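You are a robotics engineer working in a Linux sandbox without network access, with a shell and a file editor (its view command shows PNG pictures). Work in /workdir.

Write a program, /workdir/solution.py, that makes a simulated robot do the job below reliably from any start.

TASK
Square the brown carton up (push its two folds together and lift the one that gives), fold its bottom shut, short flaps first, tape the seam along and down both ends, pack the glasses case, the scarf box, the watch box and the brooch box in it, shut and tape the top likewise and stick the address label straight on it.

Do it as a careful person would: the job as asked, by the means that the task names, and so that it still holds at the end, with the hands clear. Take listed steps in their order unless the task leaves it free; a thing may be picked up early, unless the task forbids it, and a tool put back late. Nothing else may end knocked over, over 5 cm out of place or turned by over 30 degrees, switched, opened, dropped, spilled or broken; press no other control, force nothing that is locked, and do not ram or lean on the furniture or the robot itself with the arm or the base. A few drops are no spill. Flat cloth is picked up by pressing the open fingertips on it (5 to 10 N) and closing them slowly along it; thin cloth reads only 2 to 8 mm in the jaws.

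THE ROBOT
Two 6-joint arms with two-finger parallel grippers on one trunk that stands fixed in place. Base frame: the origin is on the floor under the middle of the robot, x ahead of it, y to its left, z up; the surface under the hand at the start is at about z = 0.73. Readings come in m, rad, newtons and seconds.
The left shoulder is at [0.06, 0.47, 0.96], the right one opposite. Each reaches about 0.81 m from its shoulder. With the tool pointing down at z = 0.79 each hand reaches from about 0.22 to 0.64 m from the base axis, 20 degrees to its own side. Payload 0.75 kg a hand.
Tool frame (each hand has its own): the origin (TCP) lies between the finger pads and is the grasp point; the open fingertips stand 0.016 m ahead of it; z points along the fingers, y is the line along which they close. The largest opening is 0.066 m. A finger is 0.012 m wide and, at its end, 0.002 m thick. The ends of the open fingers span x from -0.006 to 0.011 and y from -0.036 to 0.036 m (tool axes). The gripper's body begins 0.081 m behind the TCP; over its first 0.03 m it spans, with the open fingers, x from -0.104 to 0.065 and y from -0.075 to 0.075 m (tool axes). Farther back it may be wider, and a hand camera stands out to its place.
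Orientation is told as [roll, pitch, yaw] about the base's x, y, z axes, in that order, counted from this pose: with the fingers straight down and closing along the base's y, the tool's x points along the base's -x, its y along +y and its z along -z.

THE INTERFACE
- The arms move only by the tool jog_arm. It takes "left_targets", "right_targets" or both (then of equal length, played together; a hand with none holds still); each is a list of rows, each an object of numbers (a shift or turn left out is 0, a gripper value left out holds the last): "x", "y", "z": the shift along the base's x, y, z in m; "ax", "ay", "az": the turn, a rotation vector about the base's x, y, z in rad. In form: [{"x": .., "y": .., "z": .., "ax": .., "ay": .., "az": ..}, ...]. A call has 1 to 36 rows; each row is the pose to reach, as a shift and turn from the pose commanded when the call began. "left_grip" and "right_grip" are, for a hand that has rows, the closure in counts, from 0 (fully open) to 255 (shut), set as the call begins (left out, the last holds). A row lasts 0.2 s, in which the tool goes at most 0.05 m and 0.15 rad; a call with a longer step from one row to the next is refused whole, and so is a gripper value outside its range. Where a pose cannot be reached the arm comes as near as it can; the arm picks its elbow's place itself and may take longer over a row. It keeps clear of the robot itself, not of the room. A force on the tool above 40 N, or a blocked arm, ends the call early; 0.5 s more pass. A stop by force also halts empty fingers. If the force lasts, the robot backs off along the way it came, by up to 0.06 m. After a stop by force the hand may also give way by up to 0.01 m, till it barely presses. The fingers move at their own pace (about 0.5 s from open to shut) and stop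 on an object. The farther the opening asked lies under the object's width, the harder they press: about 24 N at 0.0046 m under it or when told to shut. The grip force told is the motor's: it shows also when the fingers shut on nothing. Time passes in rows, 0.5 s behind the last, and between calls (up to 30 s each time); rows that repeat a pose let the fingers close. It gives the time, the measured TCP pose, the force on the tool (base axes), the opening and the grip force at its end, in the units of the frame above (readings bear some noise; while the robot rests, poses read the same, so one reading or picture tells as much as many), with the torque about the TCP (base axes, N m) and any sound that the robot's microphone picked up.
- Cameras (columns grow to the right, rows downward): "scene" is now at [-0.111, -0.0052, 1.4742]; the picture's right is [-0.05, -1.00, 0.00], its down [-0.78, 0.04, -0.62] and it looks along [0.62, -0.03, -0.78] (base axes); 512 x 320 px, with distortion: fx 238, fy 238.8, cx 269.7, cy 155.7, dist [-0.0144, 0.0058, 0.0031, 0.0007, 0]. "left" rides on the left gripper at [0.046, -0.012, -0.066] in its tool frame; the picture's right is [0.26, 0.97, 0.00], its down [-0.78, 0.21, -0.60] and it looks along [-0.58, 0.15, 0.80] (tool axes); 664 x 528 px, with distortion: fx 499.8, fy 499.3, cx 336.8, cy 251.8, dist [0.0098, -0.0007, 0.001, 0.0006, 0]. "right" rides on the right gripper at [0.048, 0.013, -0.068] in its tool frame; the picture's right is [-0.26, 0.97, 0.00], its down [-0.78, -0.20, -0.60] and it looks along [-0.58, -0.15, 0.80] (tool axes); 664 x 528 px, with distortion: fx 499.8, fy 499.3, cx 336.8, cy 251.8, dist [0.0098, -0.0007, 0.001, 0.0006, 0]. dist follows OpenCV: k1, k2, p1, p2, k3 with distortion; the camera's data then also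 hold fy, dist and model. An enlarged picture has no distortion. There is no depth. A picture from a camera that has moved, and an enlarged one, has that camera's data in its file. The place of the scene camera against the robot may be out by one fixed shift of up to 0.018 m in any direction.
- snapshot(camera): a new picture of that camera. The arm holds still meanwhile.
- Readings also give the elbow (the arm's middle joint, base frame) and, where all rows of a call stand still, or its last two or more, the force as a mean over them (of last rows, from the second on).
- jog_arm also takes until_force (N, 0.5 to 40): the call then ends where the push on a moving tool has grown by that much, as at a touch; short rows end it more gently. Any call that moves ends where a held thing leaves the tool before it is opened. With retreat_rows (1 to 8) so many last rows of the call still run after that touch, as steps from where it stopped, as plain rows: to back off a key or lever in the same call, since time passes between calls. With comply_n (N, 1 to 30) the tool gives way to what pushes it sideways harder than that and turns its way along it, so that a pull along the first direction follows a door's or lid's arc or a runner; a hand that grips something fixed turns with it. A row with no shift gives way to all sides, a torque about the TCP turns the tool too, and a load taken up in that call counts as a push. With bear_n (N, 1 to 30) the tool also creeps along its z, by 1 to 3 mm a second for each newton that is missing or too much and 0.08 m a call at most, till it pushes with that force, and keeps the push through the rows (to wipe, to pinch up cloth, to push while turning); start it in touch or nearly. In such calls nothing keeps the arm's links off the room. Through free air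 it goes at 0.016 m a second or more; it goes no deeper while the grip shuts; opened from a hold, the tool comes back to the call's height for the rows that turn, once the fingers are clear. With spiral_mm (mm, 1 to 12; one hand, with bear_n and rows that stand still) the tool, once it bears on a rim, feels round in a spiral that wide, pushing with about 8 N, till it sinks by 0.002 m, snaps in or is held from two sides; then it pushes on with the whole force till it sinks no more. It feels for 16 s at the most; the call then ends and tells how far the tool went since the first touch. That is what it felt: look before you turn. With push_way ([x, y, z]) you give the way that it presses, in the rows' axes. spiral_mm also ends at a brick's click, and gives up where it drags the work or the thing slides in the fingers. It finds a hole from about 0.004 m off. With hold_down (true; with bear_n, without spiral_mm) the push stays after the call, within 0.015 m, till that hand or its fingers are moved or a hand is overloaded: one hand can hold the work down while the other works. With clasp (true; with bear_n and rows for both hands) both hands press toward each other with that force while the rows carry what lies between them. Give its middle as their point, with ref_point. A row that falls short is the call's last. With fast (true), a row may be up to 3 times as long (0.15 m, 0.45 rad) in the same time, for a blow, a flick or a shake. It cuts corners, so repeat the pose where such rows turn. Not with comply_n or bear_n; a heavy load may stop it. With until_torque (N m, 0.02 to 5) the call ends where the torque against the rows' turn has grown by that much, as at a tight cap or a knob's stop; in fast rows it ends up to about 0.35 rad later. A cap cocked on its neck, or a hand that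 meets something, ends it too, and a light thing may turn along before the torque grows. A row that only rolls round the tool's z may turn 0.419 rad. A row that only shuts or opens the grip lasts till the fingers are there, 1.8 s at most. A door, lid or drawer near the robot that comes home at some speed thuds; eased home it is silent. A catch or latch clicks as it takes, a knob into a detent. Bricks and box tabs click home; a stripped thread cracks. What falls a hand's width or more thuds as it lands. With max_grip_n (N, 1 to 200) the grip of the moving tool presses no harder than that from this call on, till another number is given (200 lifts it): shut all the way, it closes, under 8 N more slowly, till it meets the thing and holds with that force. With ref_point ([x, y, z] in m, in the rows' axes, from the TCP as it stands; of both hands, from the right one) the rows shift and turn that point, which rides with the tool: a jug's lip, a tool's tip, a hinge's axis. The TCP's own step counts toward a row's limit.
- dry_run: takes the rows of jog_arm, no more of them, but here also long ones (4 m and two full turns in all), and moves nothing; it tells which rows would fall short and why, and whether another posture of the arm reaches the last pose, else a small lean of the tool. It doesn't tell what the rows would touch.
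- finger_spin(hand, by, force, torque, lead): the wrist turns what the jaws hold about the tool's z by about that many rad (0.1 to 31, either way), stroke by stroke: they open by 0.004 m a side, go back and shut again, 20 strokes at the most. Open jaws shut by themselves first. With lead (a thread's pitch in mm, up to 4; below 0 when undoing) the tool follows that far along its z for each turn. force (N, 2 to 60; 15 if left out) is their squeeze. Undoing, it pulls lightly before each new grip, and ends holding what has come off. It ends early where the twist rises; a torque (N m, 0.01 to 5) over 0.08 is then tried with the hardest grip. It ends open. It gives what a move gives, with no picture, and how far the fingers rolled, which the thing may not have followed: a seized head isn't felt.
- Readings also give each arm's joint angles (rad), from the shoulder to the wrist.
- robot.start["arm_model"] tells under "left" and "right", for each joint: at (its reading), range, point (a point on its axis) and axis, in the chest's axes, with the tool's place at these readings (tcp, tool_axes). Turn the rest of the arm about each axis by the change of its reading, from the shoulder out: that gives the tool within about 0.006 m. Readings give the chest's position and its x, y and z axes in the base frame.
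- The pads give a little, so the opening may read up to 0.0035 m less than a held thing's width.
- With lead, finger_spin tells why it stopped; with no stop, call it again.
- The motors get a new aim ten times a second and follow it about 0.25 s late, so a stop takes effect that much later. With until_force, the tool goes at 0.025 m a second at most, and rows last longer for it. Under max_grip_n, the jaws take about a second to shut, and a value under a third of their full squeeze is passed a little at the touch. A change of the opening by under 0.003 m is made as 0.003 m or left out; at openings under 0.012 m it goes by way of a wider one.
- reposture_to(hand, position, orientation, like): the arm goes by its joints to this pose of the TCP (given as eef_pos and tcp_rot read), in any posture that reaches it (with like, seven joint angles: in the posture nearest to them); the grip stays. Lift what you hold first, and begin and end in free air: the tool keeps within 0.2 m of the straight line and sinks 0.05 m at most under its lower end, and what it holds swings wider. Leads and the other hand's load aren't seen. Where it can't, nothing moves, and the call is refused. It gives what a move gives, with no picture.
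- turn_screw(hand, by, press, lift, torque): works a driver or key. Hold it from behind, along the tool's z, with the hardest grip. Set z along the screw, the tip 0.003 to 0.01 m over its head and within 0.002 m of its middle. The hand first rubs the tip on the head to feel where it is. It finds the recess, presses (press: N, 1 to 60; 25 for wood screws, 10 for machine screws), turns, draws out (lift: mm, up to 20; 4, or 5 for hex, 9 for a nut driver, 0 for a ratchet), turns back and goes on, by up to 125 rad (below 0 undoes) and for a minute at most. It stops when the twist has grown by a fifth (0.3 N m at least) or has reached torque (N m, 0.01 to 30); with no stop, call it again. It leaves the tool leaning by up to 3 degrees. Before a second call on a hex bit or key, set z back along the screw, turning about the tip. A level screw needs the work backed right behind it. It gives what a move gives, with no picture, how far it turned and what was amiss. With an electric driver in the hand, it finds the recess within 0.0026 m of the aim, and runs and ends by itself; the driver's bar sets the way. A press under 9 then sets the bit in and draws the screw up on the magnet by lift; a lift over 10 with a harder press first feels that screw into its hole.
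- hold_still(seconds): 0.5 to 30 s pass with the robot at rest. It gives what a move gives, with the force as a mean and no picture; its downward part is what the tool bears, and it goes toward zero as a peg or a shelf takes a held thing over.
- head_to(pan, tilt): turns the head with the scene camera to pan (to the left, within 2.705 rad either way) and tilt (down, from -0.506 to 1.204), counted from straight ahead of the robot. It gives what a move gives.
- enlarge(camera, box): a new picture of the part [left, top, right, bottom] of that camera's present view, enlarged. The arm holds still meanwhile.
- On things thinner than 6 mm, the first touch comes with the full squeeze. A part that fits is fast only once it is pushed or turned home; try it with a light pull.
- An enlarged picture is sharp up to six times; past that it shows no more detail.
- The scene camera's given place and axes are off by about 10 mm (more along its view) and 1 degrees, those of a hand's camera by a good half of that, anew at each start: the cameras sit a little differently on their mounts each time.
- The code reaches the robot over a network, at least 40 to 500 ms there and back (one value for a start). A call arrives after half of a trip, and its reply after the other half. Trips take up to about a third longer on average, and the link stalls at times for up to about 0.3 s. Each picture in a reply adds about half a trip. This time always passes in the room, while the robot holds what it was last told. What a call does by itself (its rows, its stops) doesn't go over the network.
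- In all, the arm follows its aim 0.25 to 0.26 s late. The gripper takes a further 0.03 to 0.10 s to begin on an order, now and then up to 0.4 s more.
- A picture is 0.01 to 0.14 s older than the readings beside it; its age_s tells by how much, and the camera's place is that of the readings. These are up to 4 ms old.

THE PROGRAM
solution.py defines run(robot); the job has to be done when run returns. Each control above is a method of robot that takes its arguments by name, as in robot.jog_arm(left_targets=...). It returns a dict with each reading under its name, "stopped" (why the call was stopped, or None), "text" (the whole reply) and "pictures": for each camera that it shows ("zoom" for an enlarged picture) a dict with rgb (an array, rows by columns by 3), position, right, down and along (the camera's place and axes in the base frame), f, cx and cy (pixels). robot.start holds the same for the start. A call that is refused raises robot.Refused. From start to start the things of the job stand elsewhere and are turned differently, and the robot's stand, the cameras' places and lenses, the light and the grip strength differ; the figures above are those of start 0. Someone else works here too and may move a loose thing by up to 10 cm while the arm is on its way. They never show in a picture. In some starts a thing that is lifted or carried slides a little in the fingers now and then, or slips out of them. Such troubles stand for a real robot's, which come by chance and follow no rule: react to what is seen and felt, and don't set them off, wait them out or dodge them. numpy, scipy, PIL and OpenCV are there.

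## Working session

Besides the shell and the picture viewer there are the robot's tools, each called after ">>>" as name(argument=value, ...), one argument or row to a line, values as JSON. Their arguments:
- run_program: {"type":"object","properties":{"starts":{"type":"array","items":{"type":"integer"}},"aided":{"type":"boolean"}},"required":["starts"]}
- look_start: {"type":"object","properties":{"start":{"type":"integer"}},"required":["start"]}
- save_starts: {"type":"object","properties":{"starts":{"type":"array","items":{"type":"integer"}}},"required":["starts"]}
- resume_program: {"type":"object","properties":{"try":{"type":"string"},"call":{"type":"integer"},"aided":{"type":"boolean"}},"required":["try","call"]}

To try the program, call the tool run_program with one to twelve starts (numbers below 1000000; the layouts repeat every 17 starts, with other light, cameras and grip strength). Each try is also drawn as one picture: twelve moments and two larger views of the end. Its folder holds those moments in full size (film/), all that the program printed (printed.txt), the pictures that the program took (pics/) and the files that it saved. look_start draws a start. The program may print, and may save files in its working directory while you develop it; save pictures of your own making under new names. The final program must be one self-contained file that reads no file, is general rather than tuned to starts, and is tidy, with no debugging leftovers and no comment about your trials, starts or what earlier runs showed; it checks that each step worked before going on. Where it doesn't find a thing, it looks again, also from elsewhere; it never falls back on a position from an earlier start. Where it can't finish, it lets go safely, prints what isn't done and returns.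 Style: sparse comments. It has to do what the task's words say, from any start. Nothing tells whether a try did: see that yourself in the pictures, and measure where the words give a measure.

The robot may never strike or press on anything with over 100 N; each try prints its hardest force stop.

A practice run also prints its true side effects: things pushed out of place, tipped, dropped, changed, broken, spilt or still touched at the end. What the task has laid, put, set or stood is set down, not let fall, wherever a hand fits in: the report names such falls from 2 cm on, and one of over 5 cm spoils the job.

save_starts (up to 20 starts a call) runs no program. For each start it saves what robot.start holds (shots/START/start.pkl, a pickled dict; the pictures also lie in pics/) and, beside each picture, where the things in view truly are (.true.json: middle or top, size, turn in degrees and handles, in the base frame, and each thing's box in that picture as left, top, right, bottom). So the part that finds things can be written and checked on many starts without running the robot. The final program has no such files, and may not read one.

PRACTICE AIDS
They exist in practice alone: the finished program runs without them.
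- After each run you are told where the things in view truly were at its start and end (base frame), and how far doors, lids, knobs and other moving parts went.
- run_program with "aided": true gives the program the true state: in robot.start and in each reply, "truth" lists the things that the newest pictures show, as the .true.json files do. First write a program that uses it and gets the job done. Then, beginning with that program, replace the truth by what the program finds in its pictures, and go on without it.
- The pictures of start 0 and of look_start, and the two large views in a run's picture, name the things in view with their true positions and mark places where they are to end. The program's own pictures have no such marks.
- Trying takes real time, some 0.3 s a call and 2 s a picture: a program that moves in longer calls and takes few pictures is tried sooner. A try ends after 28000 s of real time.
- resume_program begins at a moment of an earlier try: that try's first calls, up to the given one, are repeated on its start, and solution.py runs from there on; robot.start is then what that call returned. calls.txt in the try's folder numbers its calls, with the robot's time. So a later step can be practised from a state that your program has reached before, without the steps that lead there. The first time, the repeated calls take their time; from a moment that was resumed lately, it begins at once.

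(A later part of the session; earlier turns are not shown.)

```bash
cd /workdir && wc -l src/*.py && cat dev/step.py | head -40 && grep -n "most" src/50_carton.py
```

```text
   215 src/10_geometry.py
   332 src/20_rig.py
   133 src/30_calibration.py
   136 src/40_seeing.py
   356 src/45_things.py
   458 src/50_carton.py
   367 src/60_tape.py
   256 src/70_pack.py
    78 src/80_label.py
    88 src/90_job.py
  2419 total
from env import *
import env
def run(robot):
    rig=begin(robot); rig.verbose=0
    lead=Rig.lead
    def spy(self,steps,**o):
        if o.get('speed')==0.003:
            a={h:self.aim[h] for h in HANDS}
            for t in (0.4,0.6,0.7,0.8,0.9,1,1,1,1.1,1.2):
                try: lead(self,[{h:between(a[h],steps[0][h],t) for h in HANDS}],speed=0.003,rest=1)
                except Failed as e: print('blocked at',t); raise SystemExit
                q=lambda h:inverse(h,*self.sent[h])-np.delete(vec(self.now[h+'_joint angles']),2)
                print(t,'R',q('right'),round(norm(self.sent['right'][0]-self.reading('right')[0]),3),vec(self.now['right_force']),'L',q('left'),round(norm(self.sent['left'][0]-self.reading('left')[0]),3))
            raise SystemExit
        lead(self,steps,**o)
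    Rig.lead=spy
    try: square_up(rig)
    except SystemExit: pass
116:    angle, most = np.degrees(s.angle), min(15, 6.5 / (s.middle[0] - 0.29 * s.left[0] - 0.06))
122:    span = squeeze((5, most), speed=0.003, rest=7)
124:    shrunk = span - squeeze((10, most), (18, 10), (28, 7), speed=0.006, rest=1)
```

```bash
cd /workdir && sed -n 1,330p src/50_carton.py
```

```text
# Handling the carton

HOLD = -0.05
HIGH_RIM, LOW_RIM = TABLE + FLAP + WALL + 0.001, TABLE + WALL + 0.002


def free_place(rig, x, y, yaw, rim, flaps=(0, 0, 0, 0), play=0.04):
    """The carton as near this place as the things round it allow."""
    edge = vec([(a, b, 0) for a in np.linspace(-1, 1, 9) for b in np.linspace(-1, 1, 7)]) * (LONG / 2 + BOARD, SHORT / 2 + BOARD, 0)
    foot, others = edge @ rz(rad(yaw)).T + vec(x, y, TABLE), rig.others("table", *CARTON)
    moves = [vec(a, b, 0) for a, b in itertools.product(np.linspace(-play, play, 9), repeat=2)]
    move = max(moves, key=lambda m: min(gap_to_blocks(foot + m, 0, others), 0.014) - 0.15 * norm(m)
               + min(foot[:, 0].min() + m[0] - rig.edge + 0.03, 0))
    return Box(vec(x, y, 0) + move, rad(yaw), rim, flaps)


def roomiest(hand, ways, enough=0.3):
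    """Of several ways for a hand, the one that keeps its joints farthest from their ends."""
    def worth(way):
        q = vec([inverse(hand, *pose) for pose in way])
        jump = abs(np.diff(q, axis=0)).max() if len(q) > 1 else 0
        return min(min(slack(hand, pose) for pose in way), enough) - (jump > 2) - 0.02 * abs(q[:, 5]).max() * (enough > 0.2)
    return max(ways, key=worth)


def pusher(sleeve, angle, push=0.0, press=0.0, clear=0.0, above=0.0):
    """The right hand with its fingers' sides on the fold that rises.

    As the walls stand up it leans over them and bears down with one finger's edge, so that the carton does not slide."""
    left, a = sleeve.left, rad(angle)
    corner = sleeve.middle - left * (LONG / 2 + clear) + SHORT * (Z * np.sin(a) - left * np.cos(a)) + Z * (2 * BOARD + above)
    roll, slope = rad(np.interp(angle, (45, 85), (0, 45))), rad(np.interp(angle, (20, 45, 95, 135), (6, 25, 72, 64)))
    taper = np.arctan(0.2 * np.cos(roll) + 0.46 * np.sin(roll))
    normal = left * np.cos(slope) - Z * np.sin(slope)
    R = turn(normal * rad(np.interp(angle, (70, 135), (0, -30)))) @ facing(slanted(-left, np.degrees(slope - taper)), left) @ rz(-roll)
    back = np.interp(angle, (0, 60, 90), (0.01, 0.015, 0.028))
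    point = vec(0.0075 + 0.2 * back, (0.016 + 0.46 * back) * min(roll * 4, 1), 0.016 - back)
    return pressing("right", (corner - R @ point, R), unit(sleeve.middle + left * LONG / 2 - corner) * push + normal * press, corner)


def stopper(sleeve, push=0.0, press=0.0, clear=0.0, above=0.0, tilt=21):
    """The left hand with its tips on the table and their corners against the fold that stays down, as high as its crease."""
    point = sleeve.middle + sleeve.left * (LONG / 2 + clear) + Z * (BOARD + above)
    R = facing(slanted(-sleeve.left, tilt), -sleeve.left)
    return pressing("left", (point - R @ vec(0.009, 0, 0.0155), R), -sleeve.left * push - Z * press, point)


def room_to_square(rig, sleeve):
    """The least gap between the other things and the hands or the carton, if it is squared here."""
    others = rig.others("table", *CARTON)
    upright = clasping(sleeve.middle + Z * 0.11 - sleeve.axis * 0.02, sleeve.left, LONG / 2 + 0.03, -sleeve.axis, np.eye(3), 0 * Z)
    reach = [slack("left", stopper(sleeve, clear=-0.01)), *[slack(h, upright[h]) for h in HANDS],
             *[slack("right", pusher(sleeve, *at)) for at in ((2,), (135,), (82, 0, 0, 0, 0.07))]]
    return min((min(reach) - 0.06) * 0.1, clearance("left", stopper(sleeve, clear=0.008), others, hand_points(0.012)),
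               clearance("right", pusher(sleeve, 2, clear=0.008), others, hand_points(0.03)),
               *[gap_to_blocks(Sleeve(sleeve.middle, sleeve.yaw, rad(a)).skin(), 0, others) for a in (2, 20, 45, 90, 135)],
               (sleeve.middle[0] - rig.edge - 0.085) * 0.2)


def better_place(rig, sleeve):
    """Where the flat carton can be dragged straight, with more room to square it; None if it has enough."""
    room, others = room_to_square(rig, sleeve), rig.others("table", "platform", *CARTON)
    if room > 0.001:
        return None
    least = min(gap_to_blocks(sleeve.skin(), 0, others), 0.002) - 0.002
    best, score = None, room + 0.002
    for move in itertools.product(np.arange(-0.14, 0.15, 0.01), np.arange(-0.1, 0.11, 0.01), [0]):
        cost = 0.04 * norm(move)
        if 0.012 - cost > score and gap_to_blocks(np.vstack([sleeve.skin() + vec(move) * t for t in (0.25, 0.5, 0.75, 1)]), 0, others) > least:
            place = Sleeve(sleeve.middle + move, sleeve.yaw, FLAT)
            worth = min(room_to_square(rig, place), 0.012) - cost
            if worth > score:
                best, score = place, worth
    return best


def drag(rig, sleeve, target):
    """Moves the flat carton with the right hand's fingertips pressed on its middle."""
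    def hand(middle, up=0.0, press=0.0):
        point = middle - sleeve.left * 0.09 + Z * (0.008 + up)
        return pressing("right", tip_at(point, facing(-Z, -sleeve.axis)), -Z * press, point)

    def miss():
        return (hand(target.middle)[0] - rig.pose("right")[0]) * (1, 1, 0)

    rig.go("right", hand(sleeve.middle, 0.05 + sleeve.rise[2]), grip=FULL)
    if apart(find_sleeve(rig, sleeve.centre, [sleeve.angle], HANDS), sleeve) > 0.01:
        return
    rig.go("right", hand(sleeve.middle, 0.012 + sleeve.rise[2]))
    rig.line("right", hand(sleeve.middle), hand(sleeve.middle, 0, 6), hand(target.middle, 0, 6), speed=0.007, rest=1)
    beyond = 0 * Z
    for _ in range(3):
        if norm(miss()) > 0.003 and norm(beyond) < 0.04:
            beyond = beyond + miss() * min(1, 0.02 / norm(miss()))
            rig.line("right", hand(target.middle + beyond, 0, 6), speed=0.007, rest=1)
    reached = target.middle - miss()
    rig.line("right", hand(reached, 0, 6), hand(reached), hand(reached, 0.06), speed=0.012)


def raise_walls(rig, sleeve, tilt):
    """Pushes the two folds together and lifts the right one until the walls stand. Tells whether they did."""
    def hands(s, above):
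        return {"left": stopper(s, 0, 0, 0.006, above, tilt), "right": pusher(s, np.degrees(s.angle), 0, 0, 0.006, above)}

    def squeeze(*steps, **options):
        rig.lead([{"left": stopper(s, 0.8 * push, 3, tilt=tilt), "right": pusher(s, max(a, angle), push if angle < 10 else min(push, 6))}
                  for a, push in steps], **options)
        return norm(rig.tip("left") - rig.tip("right"))

    rig.travel(hands(sleeve, 0.07), grips={"left": 0.012, "right": 0.03})
    s = find_sleeve(rig, sleeve.centre, [sleeve.angle], HANDS)
    if apart(s, sleeve) > 0.008:
        return False
    angle, most = np.degrees(s.angle), min(15, 6.5 / (s.middle[0] - 0.29 * s.left[0] - 0.06))
    rig.travel(hands(s, 0.02))
    rig.lead([hands(s, 0.006)], speed=0.015)
    rig.settle(*HANDS, within=0.001)
    rig.lead([{"left": stopper(s, 0, 1, 0.004, tilt=tilt), "right": pusher(s, angle, clear=0.004)}], speed=0.005, rest=1)
    squeeze((2, 3), (5, 5), speed=0.006, rest=1)
    span = squeeze((5, most), speed=0.003, rest=7)
    rig.note("squeezed")
    shrunk = span - squeeze((10, most), (18, 10), (28, 7), speed=0.006, rest=1)
    rig.note(f"raised {shrunk * 1000:.0f}")
    if shrunk < 0.005 and angle < 10:
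        squeeze((5, 6), (2, 2), speed=0.01)
        rig.lead([hands(s, 0.003), hands(s, 0.06)], speed=0.01)
        return False
    rig.lead([{"left": stopper(s, back, max(0, 3 - 200 * up), clear, up, lean), "right": pusher(s, max(a, angle), push, press)}
              for a, push, press, back, clear, up, lean in
              ((45, 5, 0, 3, 0, 0, tilt), (60, 2, 2, 2, 0, 0, tilt), (73, 0, 4, 1.5, 0, 0.012, 27), (84, 0, 4, 1, 0, 0.035, 35),
               (95, 0, 4, 0.5, 0.008, 0.05, 40))], speed=0.01, rest=2)
    rig.note("stood")
    rig.line("left", stopper(s, 0, 0, 0.04, 0.07, 40), stopper(s, 0, 0, 0.1, 0.15, 34), stopper(s, 0, 0, 0.2, 0.2))
    return True


def overbend(rig, sleeve, seconds):
    """Bends the walls past square for a while, so that they spring back to square."""
    rig.note("alone")
    rig.line("right", *[pusher(sleeve, a, 0, 4) for a in (100, 110, 120, 128)], pusher(sleeve, 135, 0, 6), speed=0.012, rest=2)
    rig.note("overbent")
    rig.robot.hold_still(seconds=seconds)
    rig.line("right", *[pusher(sleeve, a, above=0.016 * min(1, (135 - a) / 25)) for a in (125, 110, 95, 85)],
             pusher(sleeve, 82, clear=0.04, above=0.07), speed=0.02)


def square_up(rig):
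    seconds, drags = 10, 0
    for tilt in (21, 21, 21, 25, 18, 21, 25, 18, 21, 25, 18, 21):
        sleeve = rig.things["carton"]
        if sleeve.angle > rad(85 if seconds < 30 else 80):
            return
        target = sleeve.angle < rad(35) and drags < 5 and better_place(rig, Sleeve(sleeve.middle, sleeve.yaw, FLAT))
        angles = FLAT, rad(15), rad(45), SQUARE
        try:
            if target:
                drags += 1
                drag(rig, sleeve, target)
            elif raise_walls(rig, sleeve, tilt):
                overbend(rig, rig.things["carton"], seconds)
                seconds, angles = min(2 * seconds, 30), angles[::-1]
        except Failed as trouble:
            print("Squaring again:", trouble)
            rig.withdraw(*HANDS)
        find_sleeve(rig, rig.things["carton"].centre, angles, HANDS)
    raise Failed("the carton does not open")


def clasping(centre, n, half, side, roll, offset, push=0.0):
    """Both hands' tips on two opposite walls: the shut left hand is the pivot, the open right one does the turning."""
    R = facing(n, roll @ side)
    axes = {"left": facing(slanted(heading(rad(-75)) - 1.5 * n, 81), -Z - 0.35 * X), "right": turn(R[:, 1] * -rad(10) * R[2, 0]) @ R}
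    out = {}
    for hand, R in axes.items():
        point, inward = centre + SIDE[hand] * n * half + roll @ offset, -SIDE[hand] * n
        corner = R @ vec(0.0045, 0, 0) + inward * 0.005 * abs(inward @ R[:, 0])
        out[hand] = pressing(hand, tip_at(point - corner, R), inward * push, point)
    return out


def clasp(rig, thing, find, grasp, half, target, target_axis, angle, lift):
    """Takes the carton between the hands, turns it about the line between them and sets it down.

    Grasp gives the carton's centre, the way to the left hand, the right hand's x and how far the tips are off the centre."""
    def hands(centre, n, gap, roll, push=0.0):
        swung = rz(bearing(n) - bearing(axis))
        return clasping(centre, n, half + gap, swung @ side, turn(n * roll), swung @ offset, push)

    def hover(thing):
        nonlocal middle, axis, side, offset
        middle, axis, side, offset = grasp(thing)
        rig.travel(hands(middle + Z * 0.04, axis, 0.03, 0), grips={"left": 0, "right": 0.06})

    push = 6
    middle, axis, side, offset = grasp(thing)
    middle, axis, side, offset = grasp(approach(thing, hover, find))
    rig.lead([hands(middle, axis, 0.012, 0)], speed=0.02)
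    rig.settle(*HANDS)
    rig.lead([hands(middle, axis, 0, 0, push)], speed=0.008, rest=1)
    rig.note("clasped")
    top = vec(target[0], target[1], lift)
    steps = [hands(middle + Z * 0.03, axis, 0, 0, push)]
    for t in np.linspace(0, 1, 1 + int(abs(angle) / rad(10)))[1:]:
        s = min(1, 0.3 + 0.7 * abs(angle) * t / rad(30))
        steps.append(hands(middle + (top - middle) * s, unit(axis + (target_axis - axis) * min(1, 2 * t)), 0, angle * t, push))
    rig.lead(steps, speed=0.02, swing=0.1, rest=1)
    rig.note("turned")
    rig.lead([hands(target, target_axis, 0, angle, push)], speed=0.012, rest=1)
    rig.note("down")
    rig.lead([hands(target, target_axis, 0.012, angle)], speed=0.01)
    rig.lead([hands(target + Z * 0.04, target_axis, 0.05, angle)])


def lying_grasp(sleeve):
    return sleeve.centre, sleeve.left, -sleeve.axis, Z * 0.018 - sleeve.axis * 0.022


def stand_on_top(rig, sleeve, place):
    """Stands the squared carton on its top flaps, with its long side from left to right."""
    clasp(rig, sleeve, lambda s: find_sleeve(rig, s.centre, [SQUARE], HANDS), lying_grasp, LONG / 2 + BOARD,
          vec(place[0], place[1], TABLE + FLAP + WALL / 2), Y, np.pi / 2, 0.91)
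    return find_box(rig, Box(place, np.pi / 2, TABLE + FLAP + WALL + 0.001), free=HANDS)


def turn_over(rig, box, place):
    clasp(rig, box, lambda b: find_box(rig, b, free=HANDS), lambda b: (b.at(0, 0, -WALL / 2), b.across, Z, -Z * 0.022), SHORT / 2 + BOARD,
          place.at(0, 0, 0.003 - WALL / 2), place.across, -np.pi, 0.925)
    return find_box(rig, place, free=HANDS)


def flap_way(hand, hinge, inward, arc, fingers, opening=FULL, side=1):
    """Poses that lead the leading fingertip round a hinge: (angle from upright, radius, force).

    The finger is on the flap's outside for side 1 and on its inside for side -1."""
    ways = []
    for sign in (1, -1):
        R = facing(fingers, sign * np.cross(Z, inward))
        finger = R @ vec(0.003, (opening / 2 + 0.001) * np.sign(R[:, 1] @ inward), 0.016)
        way = []
        for angle, radius, force in arc:
            out, onward = Z * np.cos(rad(angle)) + inward * np.sin(rad(angle)), inward * np.cos(rad(angle)) - Z * np.sin(rad(angle))
            point = hinge + out * radius - onward * BOARD * (side > 0)
            way.append(pressing(hand, (point - finger, R), onward * force * side, point))
        ways.append(way)
    return roomiest(hand, ways)


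def splay_long_flaps(rig):
    """Bends both long flaps outward, so that the hand fits between them. Their edges need not slide on the fingers."""
    def ways(box):
        out = {}
        for hand, tilt in (("left", 35), ("right", 25)):
            tips = [FLAP * heading(-rad(a)) - 0.018 * heading(-rad(max(a, tilt + 5))) for a in (-12, 0, 15, 30, 45, 60, 72, 82)]
            arc = [(np.degrees(bearing(t)), norm(t), 1.5 * (i > 1)) for i, t in enumerate(tips)]
            out[hand] = flap_way(hand, box.at(0, SIDE[hand] * SHORT / 2), -SIDE[hand] * box.across, arc,
                                 slanted(-SIDE[hand] * box.across, tilt) + box.along * 0.3 * (hand == "left"), 0.045, -1)
        return out

    def hover(box):
        rig.travel({h: (w[0][0] - w[0][1][:, 2] * 0.05, w[0][1]) for h, w in ways(box).items()}, grips=dict.fromkeys(HANDS, 0.045))

    for _ in range(3):
        box = approach(rig.things["carton"].near_yaw(0), hover, lambda b: find_box(rig, b, (1, 3), HANDS))
        rig.settle(*HANDS)
        rig.follow(ways(box), speed=0.012, rest=2)
        rig.note("splayed")
        rig.robot.hold_still(seconds=8)
        rig.follow({h: [w[-2], w[-3], (w[-3][0] + Z * 0.07, w[-3][1])] for h, w in ways(box).items()}, speed=0.015)
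        keep(rig, box.bent(0, -45))
        rig.park(*HANDS)
        box = find_box(rig, box.bent(0, -35), (1, 3), HANDS)
        if box.flaps[1::2].max() < -25:
            return
    raise Failed("the long flaps do not stay apart")


def fold_short_flaps(rig, packed):
    """Both short flaps at once, so that the carton stays put, and well past flat, so that they stay down.

    The open sleeve tends to shear under the push, which jams the flaps. Pushing a little off the middle holds it square."""
    depth, opening = (124, 0) if packed else (138, FULL)
    arc = [(-18, 0.11, 0) if packed else (-35, 0.075, 0), (-15, 0.055, 0)]
    arc += [(a, 0.045, 3) for a in range(0, depth - 4, 15)] + [(depth, 0.045, 5)]

    def ways(box):
        box = box.near_yaw(rad(130))
        fingers = {h: slanted(-SIDE[h] * box.along, 40) for h in HANDS}
        if packed:
            fingers = {"left": slanted(box.across - 0.5 * box.along, 38), "right": slanted(box.along, 8)}
        return {h: flap_way(h, box.at(SIDE[h] * LONG / 2, 0.03 if packed else SIDE[h] * aside, -0.004), -SIDE[h] * box.along,
                            arc, fingers[h], opening) for h in HANDS}

    def hover(box):
        rig.travel({h: w[0] for h, w in ways(box).items()}, grips=dict.fromkeys(HANDS, opening))

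    for aside in (0.008, 0.018, 0, 0.028):
        box = approach(rig.things["carton"], hover, lambda b: find_box(rig, b, free=HANDS))
        way = ways(box)
        rig.follow({h: w[1:2] for h, w in way.items()})
        rig.settle(*HANDS)
        rig.follow({h: w[2:9] for h, w in way.items()}, speed=0.01, rest=1)
        jammed = max(rig.pose(h)[0][2] - rig.aim[h][0][2] for h in HANDS) > 0.013
        fine(rig, f"level {jammed}")  #dev
        if not jammed:
            rig.follow({h: w[9:] for h, w in way.items()}, speed=0.01, rest=2)
            rig.note("bent")
            rig.robot.hold_still(seconds=10)
        rig.follow({h: [(rig.aim[h][0] + Z * 0.05, w[0][1]), (w[0][0] + Z * 0.03, w[0][1])] for h, w in way.items()}, speed=0.02)
        box = find_box(rig, box.folded({0: 30 if jammed else 75, 2: 30 if jammed else 75}), (0, 2), HANDS)
        rig.note(f"shorts {box.flaps.round()}")
        if box.flaps[::2].min() > 40 and not jammed:
            keep(rig, box.folded(dict.fromkeys((0, 2), 78 if packed else 88)))
            return
    raise Failed("the short flaps do not stay down")


def slide(rig, box, target, flap):
    """Pinches an upright flap, given by the way from the middle to it, and slides the carton to the target."""
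    def way(box):
        stages = [Box(box.middle + (target.middle - box.middle) * t, box.yaw + wrap(target.yaw - box.yaw) * t, box.rim)
                  for t in np.linspace(0, 1, 10)]
        return roomiest("right", [[(b.at(flap[0] * (LONG + BOARD) / 2, flap[1] * (SHORT + BOARD) / 2, FLAP - 0.022),
                                    facing(-Z, sign * (b.across if flap[0] else b.along))) for b in stages] for sign in (1, -1)])

    def hover(box):
        p, R = way(box)[0]
        rig.go("right", (p + Z * 0.06, R), grip=0.05)
```

```bash
cd /workdir && sed -n 330,460p src/50_carton.py && cat src/20_rig.py
```

```text
    for _ in range(3):
        box = approach(box, hover, lambda b: find_box(rig, b, free=["right"]))
        rig.line("right", way(box)[0], speed=0.02)
        rig.settle("right")
        rig.grip("right", 0, max_grip_n=200)
        rig.line("right", *[(p + Z * 0.003, R) for p, R in way(box)], speed=0.012, swing=0.08)
        rig.settle("right")
        rig.note("swung")
        rig.grip("right", 0.04)
        rig.shift("right", Z * 0.06)
        box = find_box(rig, Box(target.middle, target.yaw, box.rim, box.flaps), free=["right"])
        if apart(box, target) < 0.016:
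            return box
    raise Failed("the carton does not follow the hand")


def on_seam(box, along, across=0.0, up=0.0, force=0 * Z):
    """The open left hand with its fingertips astride the seam."""
    way = unit(box.along - box.across)
    point = box.at(along, across, BOARD + 0.004 + up)
    return pressing("left", tip_at(point, facing(slanted(way, 42), -way)), force, point)


class Closing:
    """Folds both long flaps flat and leaves the left hand holding them down."""

    def __init__(self, rig):
        self.rig, self.box, self.force = rig, rig.things["carton"].near_yaw(0), 2.0

    def hand(self, hand, inward, up, push=0.0, press=0.0):
        """A hand with its leading fingertips so far inward of its flap's hinge and above it."""
        box = self.box
        if hand == "left":
            return on_seam(box, 0.035, SHORT / 2 + 0.031 - inward, up - BOARD, -box.across * push - Z * press)
        point = box.at(0.025, inward - SHORT / 2 - 0.008, up + 0.003)
        return pressing(hand, tip_at(point, facing(slanted(box.across, 35), box.across)), box.across * push - Z * press, point)

    def on_flap(self, hand, angle):
        radius = np.interp(angle, (44, 60), (0.07, 0.069 if hand == "left" else 0.062))
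        sin, cos = np.sin(rad(angle)), np.cos(rad(angle))
        press = max(self.force * sin, np.interp(angle, (45, 60, 75, 90), (0, 2, 4, 8.5)))
        return self.hand(hand, radius * sin - BOARD * cos, radius * cos + BOARD * sin, self.force * cos, press)

    def wedge(self, back, up, push=0.0):
        """The right hand across the short flaps, with its tips inside the left wall."""
        point = self.box.at(0, SHORT / 2 - 0.004 - back, up)
        return pressing("right", tip_at(point, facing(slanted(self.box.across, 56), -self.box.across)), self.box.across * push, point)

    def hover(self, box, poses):
        self.box = box
        self.rig.travel(poses(), grips=dict.fromkeys(HANDS, FULL))

    def approach(self, poses):
        approach(self.box, lambda box: self.hover(box, poses), lambda box: find_box(self.rig, box, free=HANDS))

    def bend(self, first, poses):
        """Bends flaps half way in, and pushes as hard as their creases turn out to need."""
        for angles in (range(first, 1, 15), [15], [30], [44], [44]):
            ways = {h: [poses(a)[h] for a in angles] for h in poses(0)}
            self.rig.follow(ways, speed=0.012, rest=1)
            push = self.rig.effort({h: -SIDE[h] * self.box.across for h in ways})
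            self.force = np.clip(push / np.cos(rad(angles[-1])) + 0.3, 1.5, 7)
            print(f"   crease {angles[-1]} {self.force:.1f}", end="")  #dev

    def lies_flat(self, *hands):
        tips = [(self.rig.tip(h) - self.box.at(0, 0)) @ rz(self.box.yaw) for h in hands]
        print("   tips", (vec(tips)[:, 1:] * 1000).round())  #dev
        if max(tip[2] for tip in tips) > 0.02 or max(abs(tip[1]) - 0.02 * (h == "left") for h, tip in zip(hands, tips)) > 0.058:
            raise Failed("a long flap does not go down")

    def both(self):
        self.approach(lambda: {h: self.hand(h, -0.035, 0.06) for h in HANDS})
        self.rig.settle(*HANDS)
        self.bend(-15, lambda a: {h: self.on_flap(h, a) for h in HANDS})
        self.rig.lead([{h: self.on_flap(h, a) for h in HANDS} for a in (60, 75, 90)], speed=0.01, rest=3)

    def left_first(self):
        """In the packed carton the short flaps stay half up, so the right hand holds them down for the left flap."""
        rig = self.rig
        self.approach(lambda: {"left": self.hand("left", -0.085, 0.055), "right": self.wedge(0.05, 0.11)})
        rig.line("right", self.wedge(0.012, 0.04), speed=0.02)
        rig.settle(*HANDS)
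        rig.line("right", self.wedge(0.008, 0), self.wedge(0.002, -0.018), speed=0.01, rest=1)
        rig.note("wedged")
        self.bend(-45, lambda a: {"left": self.on_flap("left", a), "right": self.wedge(0.002, -0.018, self.force * np.cos(rad(a)) * (a > -45))})
        rig.grip("right", 0.02, rest=6)
        rig.note("left half")
        rig.lead([{"left": self.on_flap("left", a), "right": self.wedge(back, up)} for a, back, up in
                  ((52, 0.015, -0.01), (60, 0.04, 0.005), (68, 0.075, 0.028), (76, 0.11, 0.06), (85, 0.14, 0.09), (90, 0.17, 0.12))], speed=0.012)
        rig.note("left flat")
        self.lies_flat("left")
        self.box = find_box(rig, self.box.folded({0: 90, 1: 90, 2: 90}), [3])

    def right_last(self):
        rig = self.rig
        rig.go("right", self.hand("right", -0.085, 0.055), grip=FULL)
        rig.line("left", self.hand("left", 0.065, BOARD, 0, 8), speed=0.01)
        self.bend(-45, lambda a: {"right": self.on_flap("right", a)})
        rig.line("right", *[self.on_flap("right", a) for a in (60, 75, 90)], speed=0.012, rest=3)

    def hold(self):
        """The left hand goes astride the seam and takes the right flap over."""
        rig = self.rig
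        rig.note("folded")
        box = self.box = find_box(rig, self.box.bent(90, 90))
        self.lies_flat(*HANDS)
        rig.line("left", self.hand("left", 0.07, BOARD + 0.004, 0, 3), on_seam(box, HOLD + 0.015, 0.02, 0.005, -box.across - Z * 2),
                 on_seam(box, HOLD, 0, 0.004, -box.across - Z * 2), speed=0.01, rest=1)
        rig.settle("left", within=0.006)
        rig.line("left", on_seam(box, HOLD, force=-Z * 9), speed=0.01, rest=1)
        rig.line("right", self.hand("right", 0.06, 0.04), self.hand("right", -0.03, 0.08))
        rig.note("held")
        box = find_box(rig, box)
        view = rig.zoom(box.at(0, 0), 3.2)
        gap = view.sample(plane(box.at(0, -0.04), box.along * 0.005, -box.across * 0.005, 7, 7), evidence(rig, view, ["carton"], []))
        print("   gap", gap.mean().round(2))  #dev
        if gap.mean() < 0.25:
            raise Failed("the right long flap does not stay down")


def fold_long_flaps(rig, packed):
    closing = Closing(rig)
    if packed and closing.box.flaps[1] < 40:
        closing.left_first()
        closing.right_last()
    else:
        closing.both()
    closing.hold()


# Cameras

class View:
    """A picture with the place and axes (right, down, along) of its camera."""

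    shares, weight = None, 1.0

    def __init__(self, picture):
        self.rgb = np.ascontiguousarray(picture["rgb"], np.uint8)
        self.place = vec(picture["position"])
        u, _, v = np.linalg.svd(np.c_[picture["right"], picture["down"], picture["along"]])
        self.axes = u @ v
        self.focal = vec(picture["f"], picture.get("fy", picture["f"]))
        self.middle = vec(picture["cx"], picture["cy"])
        self.dist = vec(picture.get("dist", np.zeros(5)))

    def pixel(self, points):
        d = (np.asarray(points, float) - self.place) @ self.axes
        x, y = np.moveaxis(np.clip(d[..., :2] / np.maximum(d[..., 2:], 1e-3), -2, 2), -1, 0)
        k1, k2, p1, p2, k3 = self.dist
        r = x * x + y * y
        g = 1 + k1 * r + k2 * r ** 2 + k3 * r ** 3
        bent = [x * g + 2 * p1 * x * y + p2 * (r + 2 * x * x), y * g + 2 * p2 * x * y + p1 * (r + 2 * y * y)]
        return np.stack(bent, -1) * self.focal + self.middle

    def sees(self, points, margin=2):
        uv = self.pixel(points)
        return ((uv > margin) & (uv < vec(self.rgb.shape[1::-1]) - 1 - margin)).all(-1)

    def sample(self, grid, image=None):
        uv = self.pixel(grid).astype(np.float32)
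        return cv2.remap(self.rgb if image is None else image, uv[..., 0], uv[..., 1], cv2.INTER_LINEAR)


def plane(origin, down, right, rows, cols):
    return origin + np.arange(rows)[:, None, None] * down + np.arange(cols)[:, None] * right


# Motion

ROOM = {"table": block((0, 0), 0, 3, 3, TABLE), "platform": block((-0.81, 0), 0, 1, 1, 0.85),
        "mast": block((-1, 0), 0, 1, 0.25, 2),
        "left base": block((0.06, 0.47), 0, 0.06, 0.06, 0.98), "right base": block((0.06, -0.47), 0, 0.06, 0.06, 0.98)}
PARK = {"left": (vec(0.32, 0.5, 1.02), DOWN), "right": (vec(0.3, -0.64, 1.02), DOWN)}


class Rig:
    """Moves the arms in true coordinates and takes pictures with corrected cameras."""

    def __init__(self, robot):
        self.robot, self.now = robot, robot.start
        self.offset = {h: np.zeros(6) for h in HANDS}
        self.askew = {c: np.zeros(6) for c in HANDS + ("scene",)}
        self.sent = {h: self.reading(h) for h in HANDS}
        self.aim = dict(self.sent)
        self.trim = {h: np.zeros(6) for h in HANDS}
        self.drift = {h: np.zeros(6) for h in HANDS}
        self.weight = {h: (0.0, np.zeros(3)) for h in HANDS}
        self.unsure = set(HANDS)
        self.load = {h: () for h in HANDS}
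        self.blocks = dict(ROOM, unseen=block((0, 0), 0, 3, 3, 0.82), back=block((1.66, 0), 0, 1, 3, 0.98))
        self.mount, self.overview, self.table_tint, self.things = {}, None, {}, {}
        self.rise, self.edge, self.contrast, self.rips, self.gun, self.home = np.zeros(3), 0.2, 0.05, 0, None, None
        for h in HANDS:
            view, (p, R) = View(robot.start["pictures"][h]), self.reading(h)
            self.mount[h] = R.T @ (view.place - p), R.T @ view.axes

    def reading(self, hand):
        return vec(self.now[hand + "_eef_pos"]), Rotation.from_euler("xyz", self.now[hand + "_tcp_rot"]).as_matrix() @ DOWN

    def joints(self, hand):
        return np.delete(vec(self.now[hand + "_joint angles"]), 2) + self.offset[hand]

    def pose(self, hand):
        p, R = forward(hand, self.joints(hand))
        return p + self.rise, R

    def tip(self, hand):
        p, R = self.pose(hand)
        return p + 0.016 * R[:, 2]

    def width(self, hand):
        return self.now[hand + "_gripper_width"]

    def allowance(self, hand, q):
        """What the joints must be told beyond their aim, for their offsets, sag and friction."""
        lift = levers(hand, q, vec(-0.02, 0, -0.1))[:, 2]
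        newtons, point = self.weight[hand]
        return (SAG * lift + newtons * levers(hand, q, point)[:, 2] / STIFFNESS + self.trim[hand] - self.offset[hand]
                + (FRICTION + LOAD_FRICTION * abs(lift)) * self.drift[hand])

    def adopt(self, hand):
        """Takes the read pose as the commanded one."""
        self.sent[hand], self.aim[hand] = self.reading(hand), self.pose(hand)
        self.trim[hand], self.drift[hand] = np.zeros(6), np.zeros(6)

    def follow(self, ways, speed=0.03, swing=0.12, rest=0, grips=None, **options):
        """Leads the hands through equally long lists of poses."""
        def split(starts, ends, length, angle):
            n = 1 + int(max(max(norm(b[0] - a[0]) / length, norm(rotvec(b[1] @ a[1].T)) / angle) for a, b in zip(starts, ends)))
            return [[between(a, b, (i + 1) / n) for a, b in zip(starts, ends)] for i in range(n)]

        def told(hand, pose):
            q = inverse(hand, *pose)
            if slack(hand, pose) < -0.1:
                raise Failed(f"the {hand} hand cannot reach {pose[0].round(2)}")
            self.drift[hand] = np.clip(self.drift[hand] + (q - inverse(hand, *self.aim[hand])) / 0.003, -1, 1)
            self.aim[hand] = pose
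            p, R = forward(hand, q + self.allowance(hand, q))
            return forward(hand, np.clip(inverse(hand, p - self.rise, R), np.minimum(LOWER, -UPPER), UPPER - 0.003))

        steps = [[self.sent[h] for h in ways]]
        for poses in zip(*ways.values()):
            for step in split([self.aim[h] for h in ways], poses, speed, swing):
                steps += split(steps[-1], [told(h, pose) for h, pose in zip(ways, step)], 0.0495, 0.149)
        rows = dict(zip(ways, map(list, zip(*steps))))
        rows = {h: r[1:] + r[-1:] * rest for h, r in rows.items()}
        for h, opening in (grips or {}).items():
            options[h + "_grip"] = int(round(255 * (1 - np.clip(opening / 0.066, 0, 1))))
        while any(rows.values()):
            n = min(next((i for i, (_, R) in enumerate(r) if i == 36 or norm(rotvec(R @ self.sent[h][1].T)) > 2.8), len(r))
                    for h, r in rows.items())
            for h, r in rows.items():
                p0, R0 = self.sent[h]
                options[h + "_targets"] = [dict(zip(("x", "y", "z", "ax", "ay", "az"), np.r_[p - p0, rotvec(R @ R0.T)].tolist()))
                                           for p, R in r[:n]]
            self.now = self.robot.jog_arm(**options)
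            self.rips += sum(line.count("rip") for line in self.now["text"].splitlines() if line.startswith("heard"))
            why = self.now["stopped"] or ("out of reach" if "out of reach" in self.now["text"] else None)
            if why:
                for h in ways:
                    self.adopt(h)
                    self.unsure.add(h)
                    if "left the tool" in why and (len(ways) == 1 or h + " hand" in why):
                        self.load[h], self.weight[h] = (), (0.0, np.zeros(3))
                raise Failed(why)
            for h, r in rows.items():
                self.sent[h], rows[h] = r[n - 1], r[n:]

    def lead(self, steps, **options):
        self.follow({h: [step[h] for step in steps] for h in HANDS}, **options)

    def line(self, hand, *poses, grip=None, **options):
        self.follow({hand: poses}, grips=None if grip is None else {hand: grip}, **options)

    def shift(self, hand, by, **options):
        self.line(hand, (self.aim[hand][0] + by, self.aim[hand][1]), **options)

    def grip(self, hand, opening, rest=3, **options):
        self.line(hand, self.aim[hand], grip=opening, rest=rest, **options)
        return self.width(hand)

    def settle(self, *hands, within=0.002):
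        """Takes out what is left between the aimed and the reached pose."""
        for _ in range(3):
            off = [h for h in hands if norm(self.aim[h][0] - self.pose(h)[0]) > within
                   or norm(rotvec(self.aim[h][1] @ self.pose(h)[1].T)) > 12 * within]
            if not off:
                return
            for h in off:
                miss = inverse(h, *self.aim[h]) - inverse(h, *self.pose(h))
                self.trim[h] = np.clip(self.trim[h] + miss, -0.05, 0.05)
                self.drift[h] = np.clip(self.drift[h] + miss / 0.003, -1, 1)
            self.follow({h: [self.aim[h]] for h in off}, rest=1)

    def effort(self, ways):
        """The force with which hands push these ways, judged by how far they stay behind."""
        lag = sum((self.aim[h][0] - self.pose(h)[0]) @ way for h, way in ways.items())
        return lag / sum((pressing(h, self.aim[h], way, self.tip(h))[0] - self.aim[h][0]) @ way for h, way in ways.items())

    def resync(self, hand):
        """After a stop the commanded pose is not known exactly, so it is set anew."""
        told = self.reading(hand)
        try:
            self.now = self.robot.reposture_to(hand=hand, position=told[0].tolist(), orientation=list(self.now[hand + "_tcp_rot"]),
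                                               like=list(self.now[hand + "_joint angles"]))
        except self.robot.Refused:
            return
        self.adopt(hand)
        self.sent[hand] = told
        self.unsure.discard(hand)

    def route(self, hand, goal, beside):
        other = HANDS[1 - HANDS.index(hand)]
        still = balls(other, beside, self.load[other])
        start = inverse(hand, *self.aim[hand])

        def gaps(q):
            moving = balls(hand, q, self.load[hand])
            return np.minimum(gap_to_blocks(*moving, list(self.blocks.values())), gap_between(moving, still))

        ends, rng = gaps(vec(start, goal)) - 0.004, np.random.default_rng(0)
        if gap_between(balls(hand, goal, self.load[hand]), still)[0] < -0.01:
            return None
        up, least = vec(0, -0.25, 0, 0, 0, 0), np.maximum(LOWER + 0.12, (-3, -3, 0.65, -3, -3, -3))
        lifts = [[end + up * n for end, n in zip((start, goal), ns)] for ns in ((0, 0), (0, 1), (1, 0), (1, 1), (2, 1), (1, 2), (2, 2))]
        detours = [[np.clip(start + (goal - start) * t + up + rng.normal(0, spread, 6), least, UPPER - 0.12) for t in (0.25, 0.75)]
                   for spread in np.linspace(0.1, 0.9, 700)]
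        detours.sort(key=lambda vias: np.linalg.norm(np.diff([start, *vias, goal], axis=0) * (2, 2, 2, 1, 1, 0.5), axis=1).sum())
        for vias in lifts + detours:
            q = joint_line([start, *vias, goal], 0.035)
            need = np.minimum(np.minimum(ends[0] + 0.08 * abs(q - start).max(1), ends[1] + 0.08 * abs(q - goal).max(1)), 0.02)
            heights = forward(hand, q)[0][:, 2]
            if heights.max() < max(1.45, heights[0] + 0.05) and q[:, 1].min() > LOWER[1] and (gaps(q) > need).all():
                return q
        return None

    def travel(self, goals, pace=1.0, grips=None):
        """Brings hands to poses through free air, by their joints. An arm that falls short gets a new route."""
        try:
            self.take_routes(goals, pace, grips)
        except Failed as trouble:
            if "out of reach" not in str(trouble):
                raise
            self.take_routes(goals, pace, grips)

    def take_routes(self, goals, pace, grips):
        for h in self.unsure & set(goals):
            self.resync(h)
        for order in (list(goals), list(goals)[::-1])[:len(goals)]:
            at, routes = {h: inverse(h, *self.aim[h]) for h in HANDS}, {}
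            for h in order:
                at[h] = inverse(h, *goals[h])
                routes[h] = self.route(h, at[h], at[HANDS[1 - HANDS.index(h)]])
                self.trim[h] = np.zeros(6)
            if all(q is not None for q in routes.values()):
                break
        else:
            raise Failed("no free way for the " + " and ".join(goals) + " arm")
        n, timed = 1, {}
        for h, q in routes.items():
            p, R = forward(h, q)
            cost = np.max([np.linalg.norm(np.diff(p, axis=0), axis=1) / 0.04, abs(np.diff(q, axis=0)).max(1) / 0.17,
                           Rotation.from_matrix(R[1:] @ R[:-1].transpose(0, 2, 1)).magnitude() / 0.13], 0)
            timed[h] = np.r_[0, np.cumsum(cost + 1e-9)] / pace
            n = max(n, int(timed[h][-1]) + 1)
        rows = {h: np.c_[tuple(np.interp(np.linspace(0, t[-1], n + 1)[1:], t, c) for c in routes[h].T)] for h, t in timed.items()}
        together = len(rows) == 1 or gap_between(*[balls(h, rows[h], self.load[h]) for h in HANDS]).min() > 0.02
        for group in [list(rows)] if together else [[h] for h in rows]:
            self.follow({h: list(zip(*forward(h, rows[h]))) for h in group}, speed=0.05, swing=0.15, rest=1,
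                        grips={h: g for h, g in (grips or {}).items() if h in group})

    def go(self, hand, pose, grip=None, pace=1.0):
        self.travel({hand: pose}, pace, None if grip is None else {hand: grip})

    def park(self, *hands):
        away = {h: PARK[h] for h in hands if norm(self.aim[h][0] - PARK[h][0]) > 0.03}
        if away:
            self.travel(away)

    def withdraw(self, *hands):
        """Eases off, lets go and backs the hands away along their fingers and upward, as far as they easily can."""
        for h in hands:
            self.resync(h)
            self.load[h], self.weight[h] = (), (0.0, np.zeros(3))
        for h in hands:
            p, R = self.aim[h]
            away = max(((p - R[:, 2] * back + Z * up, R) for back, up in ((0.04, 0.05), (0.07, 0), (0, 0.06), (0.03, 0))),
                       key=lambda pose: min(slack(h, pose), 0.02))
            with contextlib.suppress(Failed):
                self.grip(h, min(self.width(h) + 0.012, FULL), max_grip_n=200)
                self.line(h, away, speed=0.015)
        self.park(*hands)

    def others(self, *names):
        return [b for name, b in self.blocks.items() if name not in names]

    def camera(self, name, given, offset=None, askew=None):
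        """Where a camera truly is. Given is its told place and axes or, on a hand, the arm's read joints."""
        e = self.askew[name] if askew is None else askew
        if name == "scene":
            return given[0] + e[:3] + self.rise, turn(e[3:]) @ given[1]
        p, R = forward(name, given + (self.offset[name] if offset is None else offset))
        return p + R @ (self.mount[name][0] + e[:3]) + self.rise, R @ turn(e[3:]) @ self.mount[name][1]

    def corrected(self, name, picture):
        view = View(picture)
        view.name, view.given = name, (view.place, view.axes)
        if name != "scene":
            R = view.axes @ self.mount[name][1].T
            view.given = inverse(name, view.place - R @ self.mount[name][0], R)
        view.place, view.axes = self.camera(name, view.given)
        return view

    def look(self, name):
        return self.corrected(name, self.robot.snapshot(camera=name)["pictures"][name])

    def zoom(self, point, times):
        """An enlarged picture of the scene camera round a point."""
        if self.overview is None:
            self.overview = self.look("scene")
        size = vec(self.overview.rgb.shape[1::-1])
        half = size / times / 2
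        uv = np.clip(self.overview.pixel(point), half, size - 1 - half)
        reply = self.robot.enlarge(camera="scene", box=[int(v) for v in np.r_[uv - half, uv + half]])
        return self.corrected("scene", reply["pictures"]["zoom"])

    def glances(self, point, times, free=()):
        """Ever wider pictures of a place, then with the free hands out of the way, then from these hands."""
        yield self.zoom(point, times)
        yield self.zoom(point, times * 0.65)
        if free:
            self.park(*free)
            yield self.zoom(point, times * 0.8)
            yield self.zoom(point, 1.8)
        for hand in free:
            view = self.peer(hand, point, [point + vec(dx, SIDE[hand] * dy, up) for dx, dy, up in
                                           ((0, 0.15, 0.33), (-0.1, 0.25, 0.3), (-0.15, 0, 0.3))])
            self.park(hand)
            if view:
                yield view

    def search(self, what, spot, point, times, free=()):
        for view in self.glances(point, times, free):
            found = spot(view)
            if found:
                return found
        raise Failed(f"the {what} is not seen as it should be")

    def peer(self, hand, target, places):
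        """A picture of a point from the first of these camera places that the hand can take."""
        for place in places:
            poses = [(place - R @ self.mount[hand][0], R) for R in (facing(target - place, heading(a) + 0.01 * Z) @ self.mount[hand][1].T
                                                                    for a in np.linspace(0, 2 * np.pi, 24, endpoint=False))]
            poses.sort(key=lambda pose: abs(inverse(hand, *pose)[5]) * 0.05 - min(slack(hand, pose), 0.25))
            for pose in poses[:12]:
                if slack(hand, pose) > 0.05 and gap_to_blocks(*balls(hand, inverse(hand, *pose)), list(self.blocks.values()))[0] > 0.02:
                    self.go(hand, pose)
                    return self.look(hand)
        return None
```

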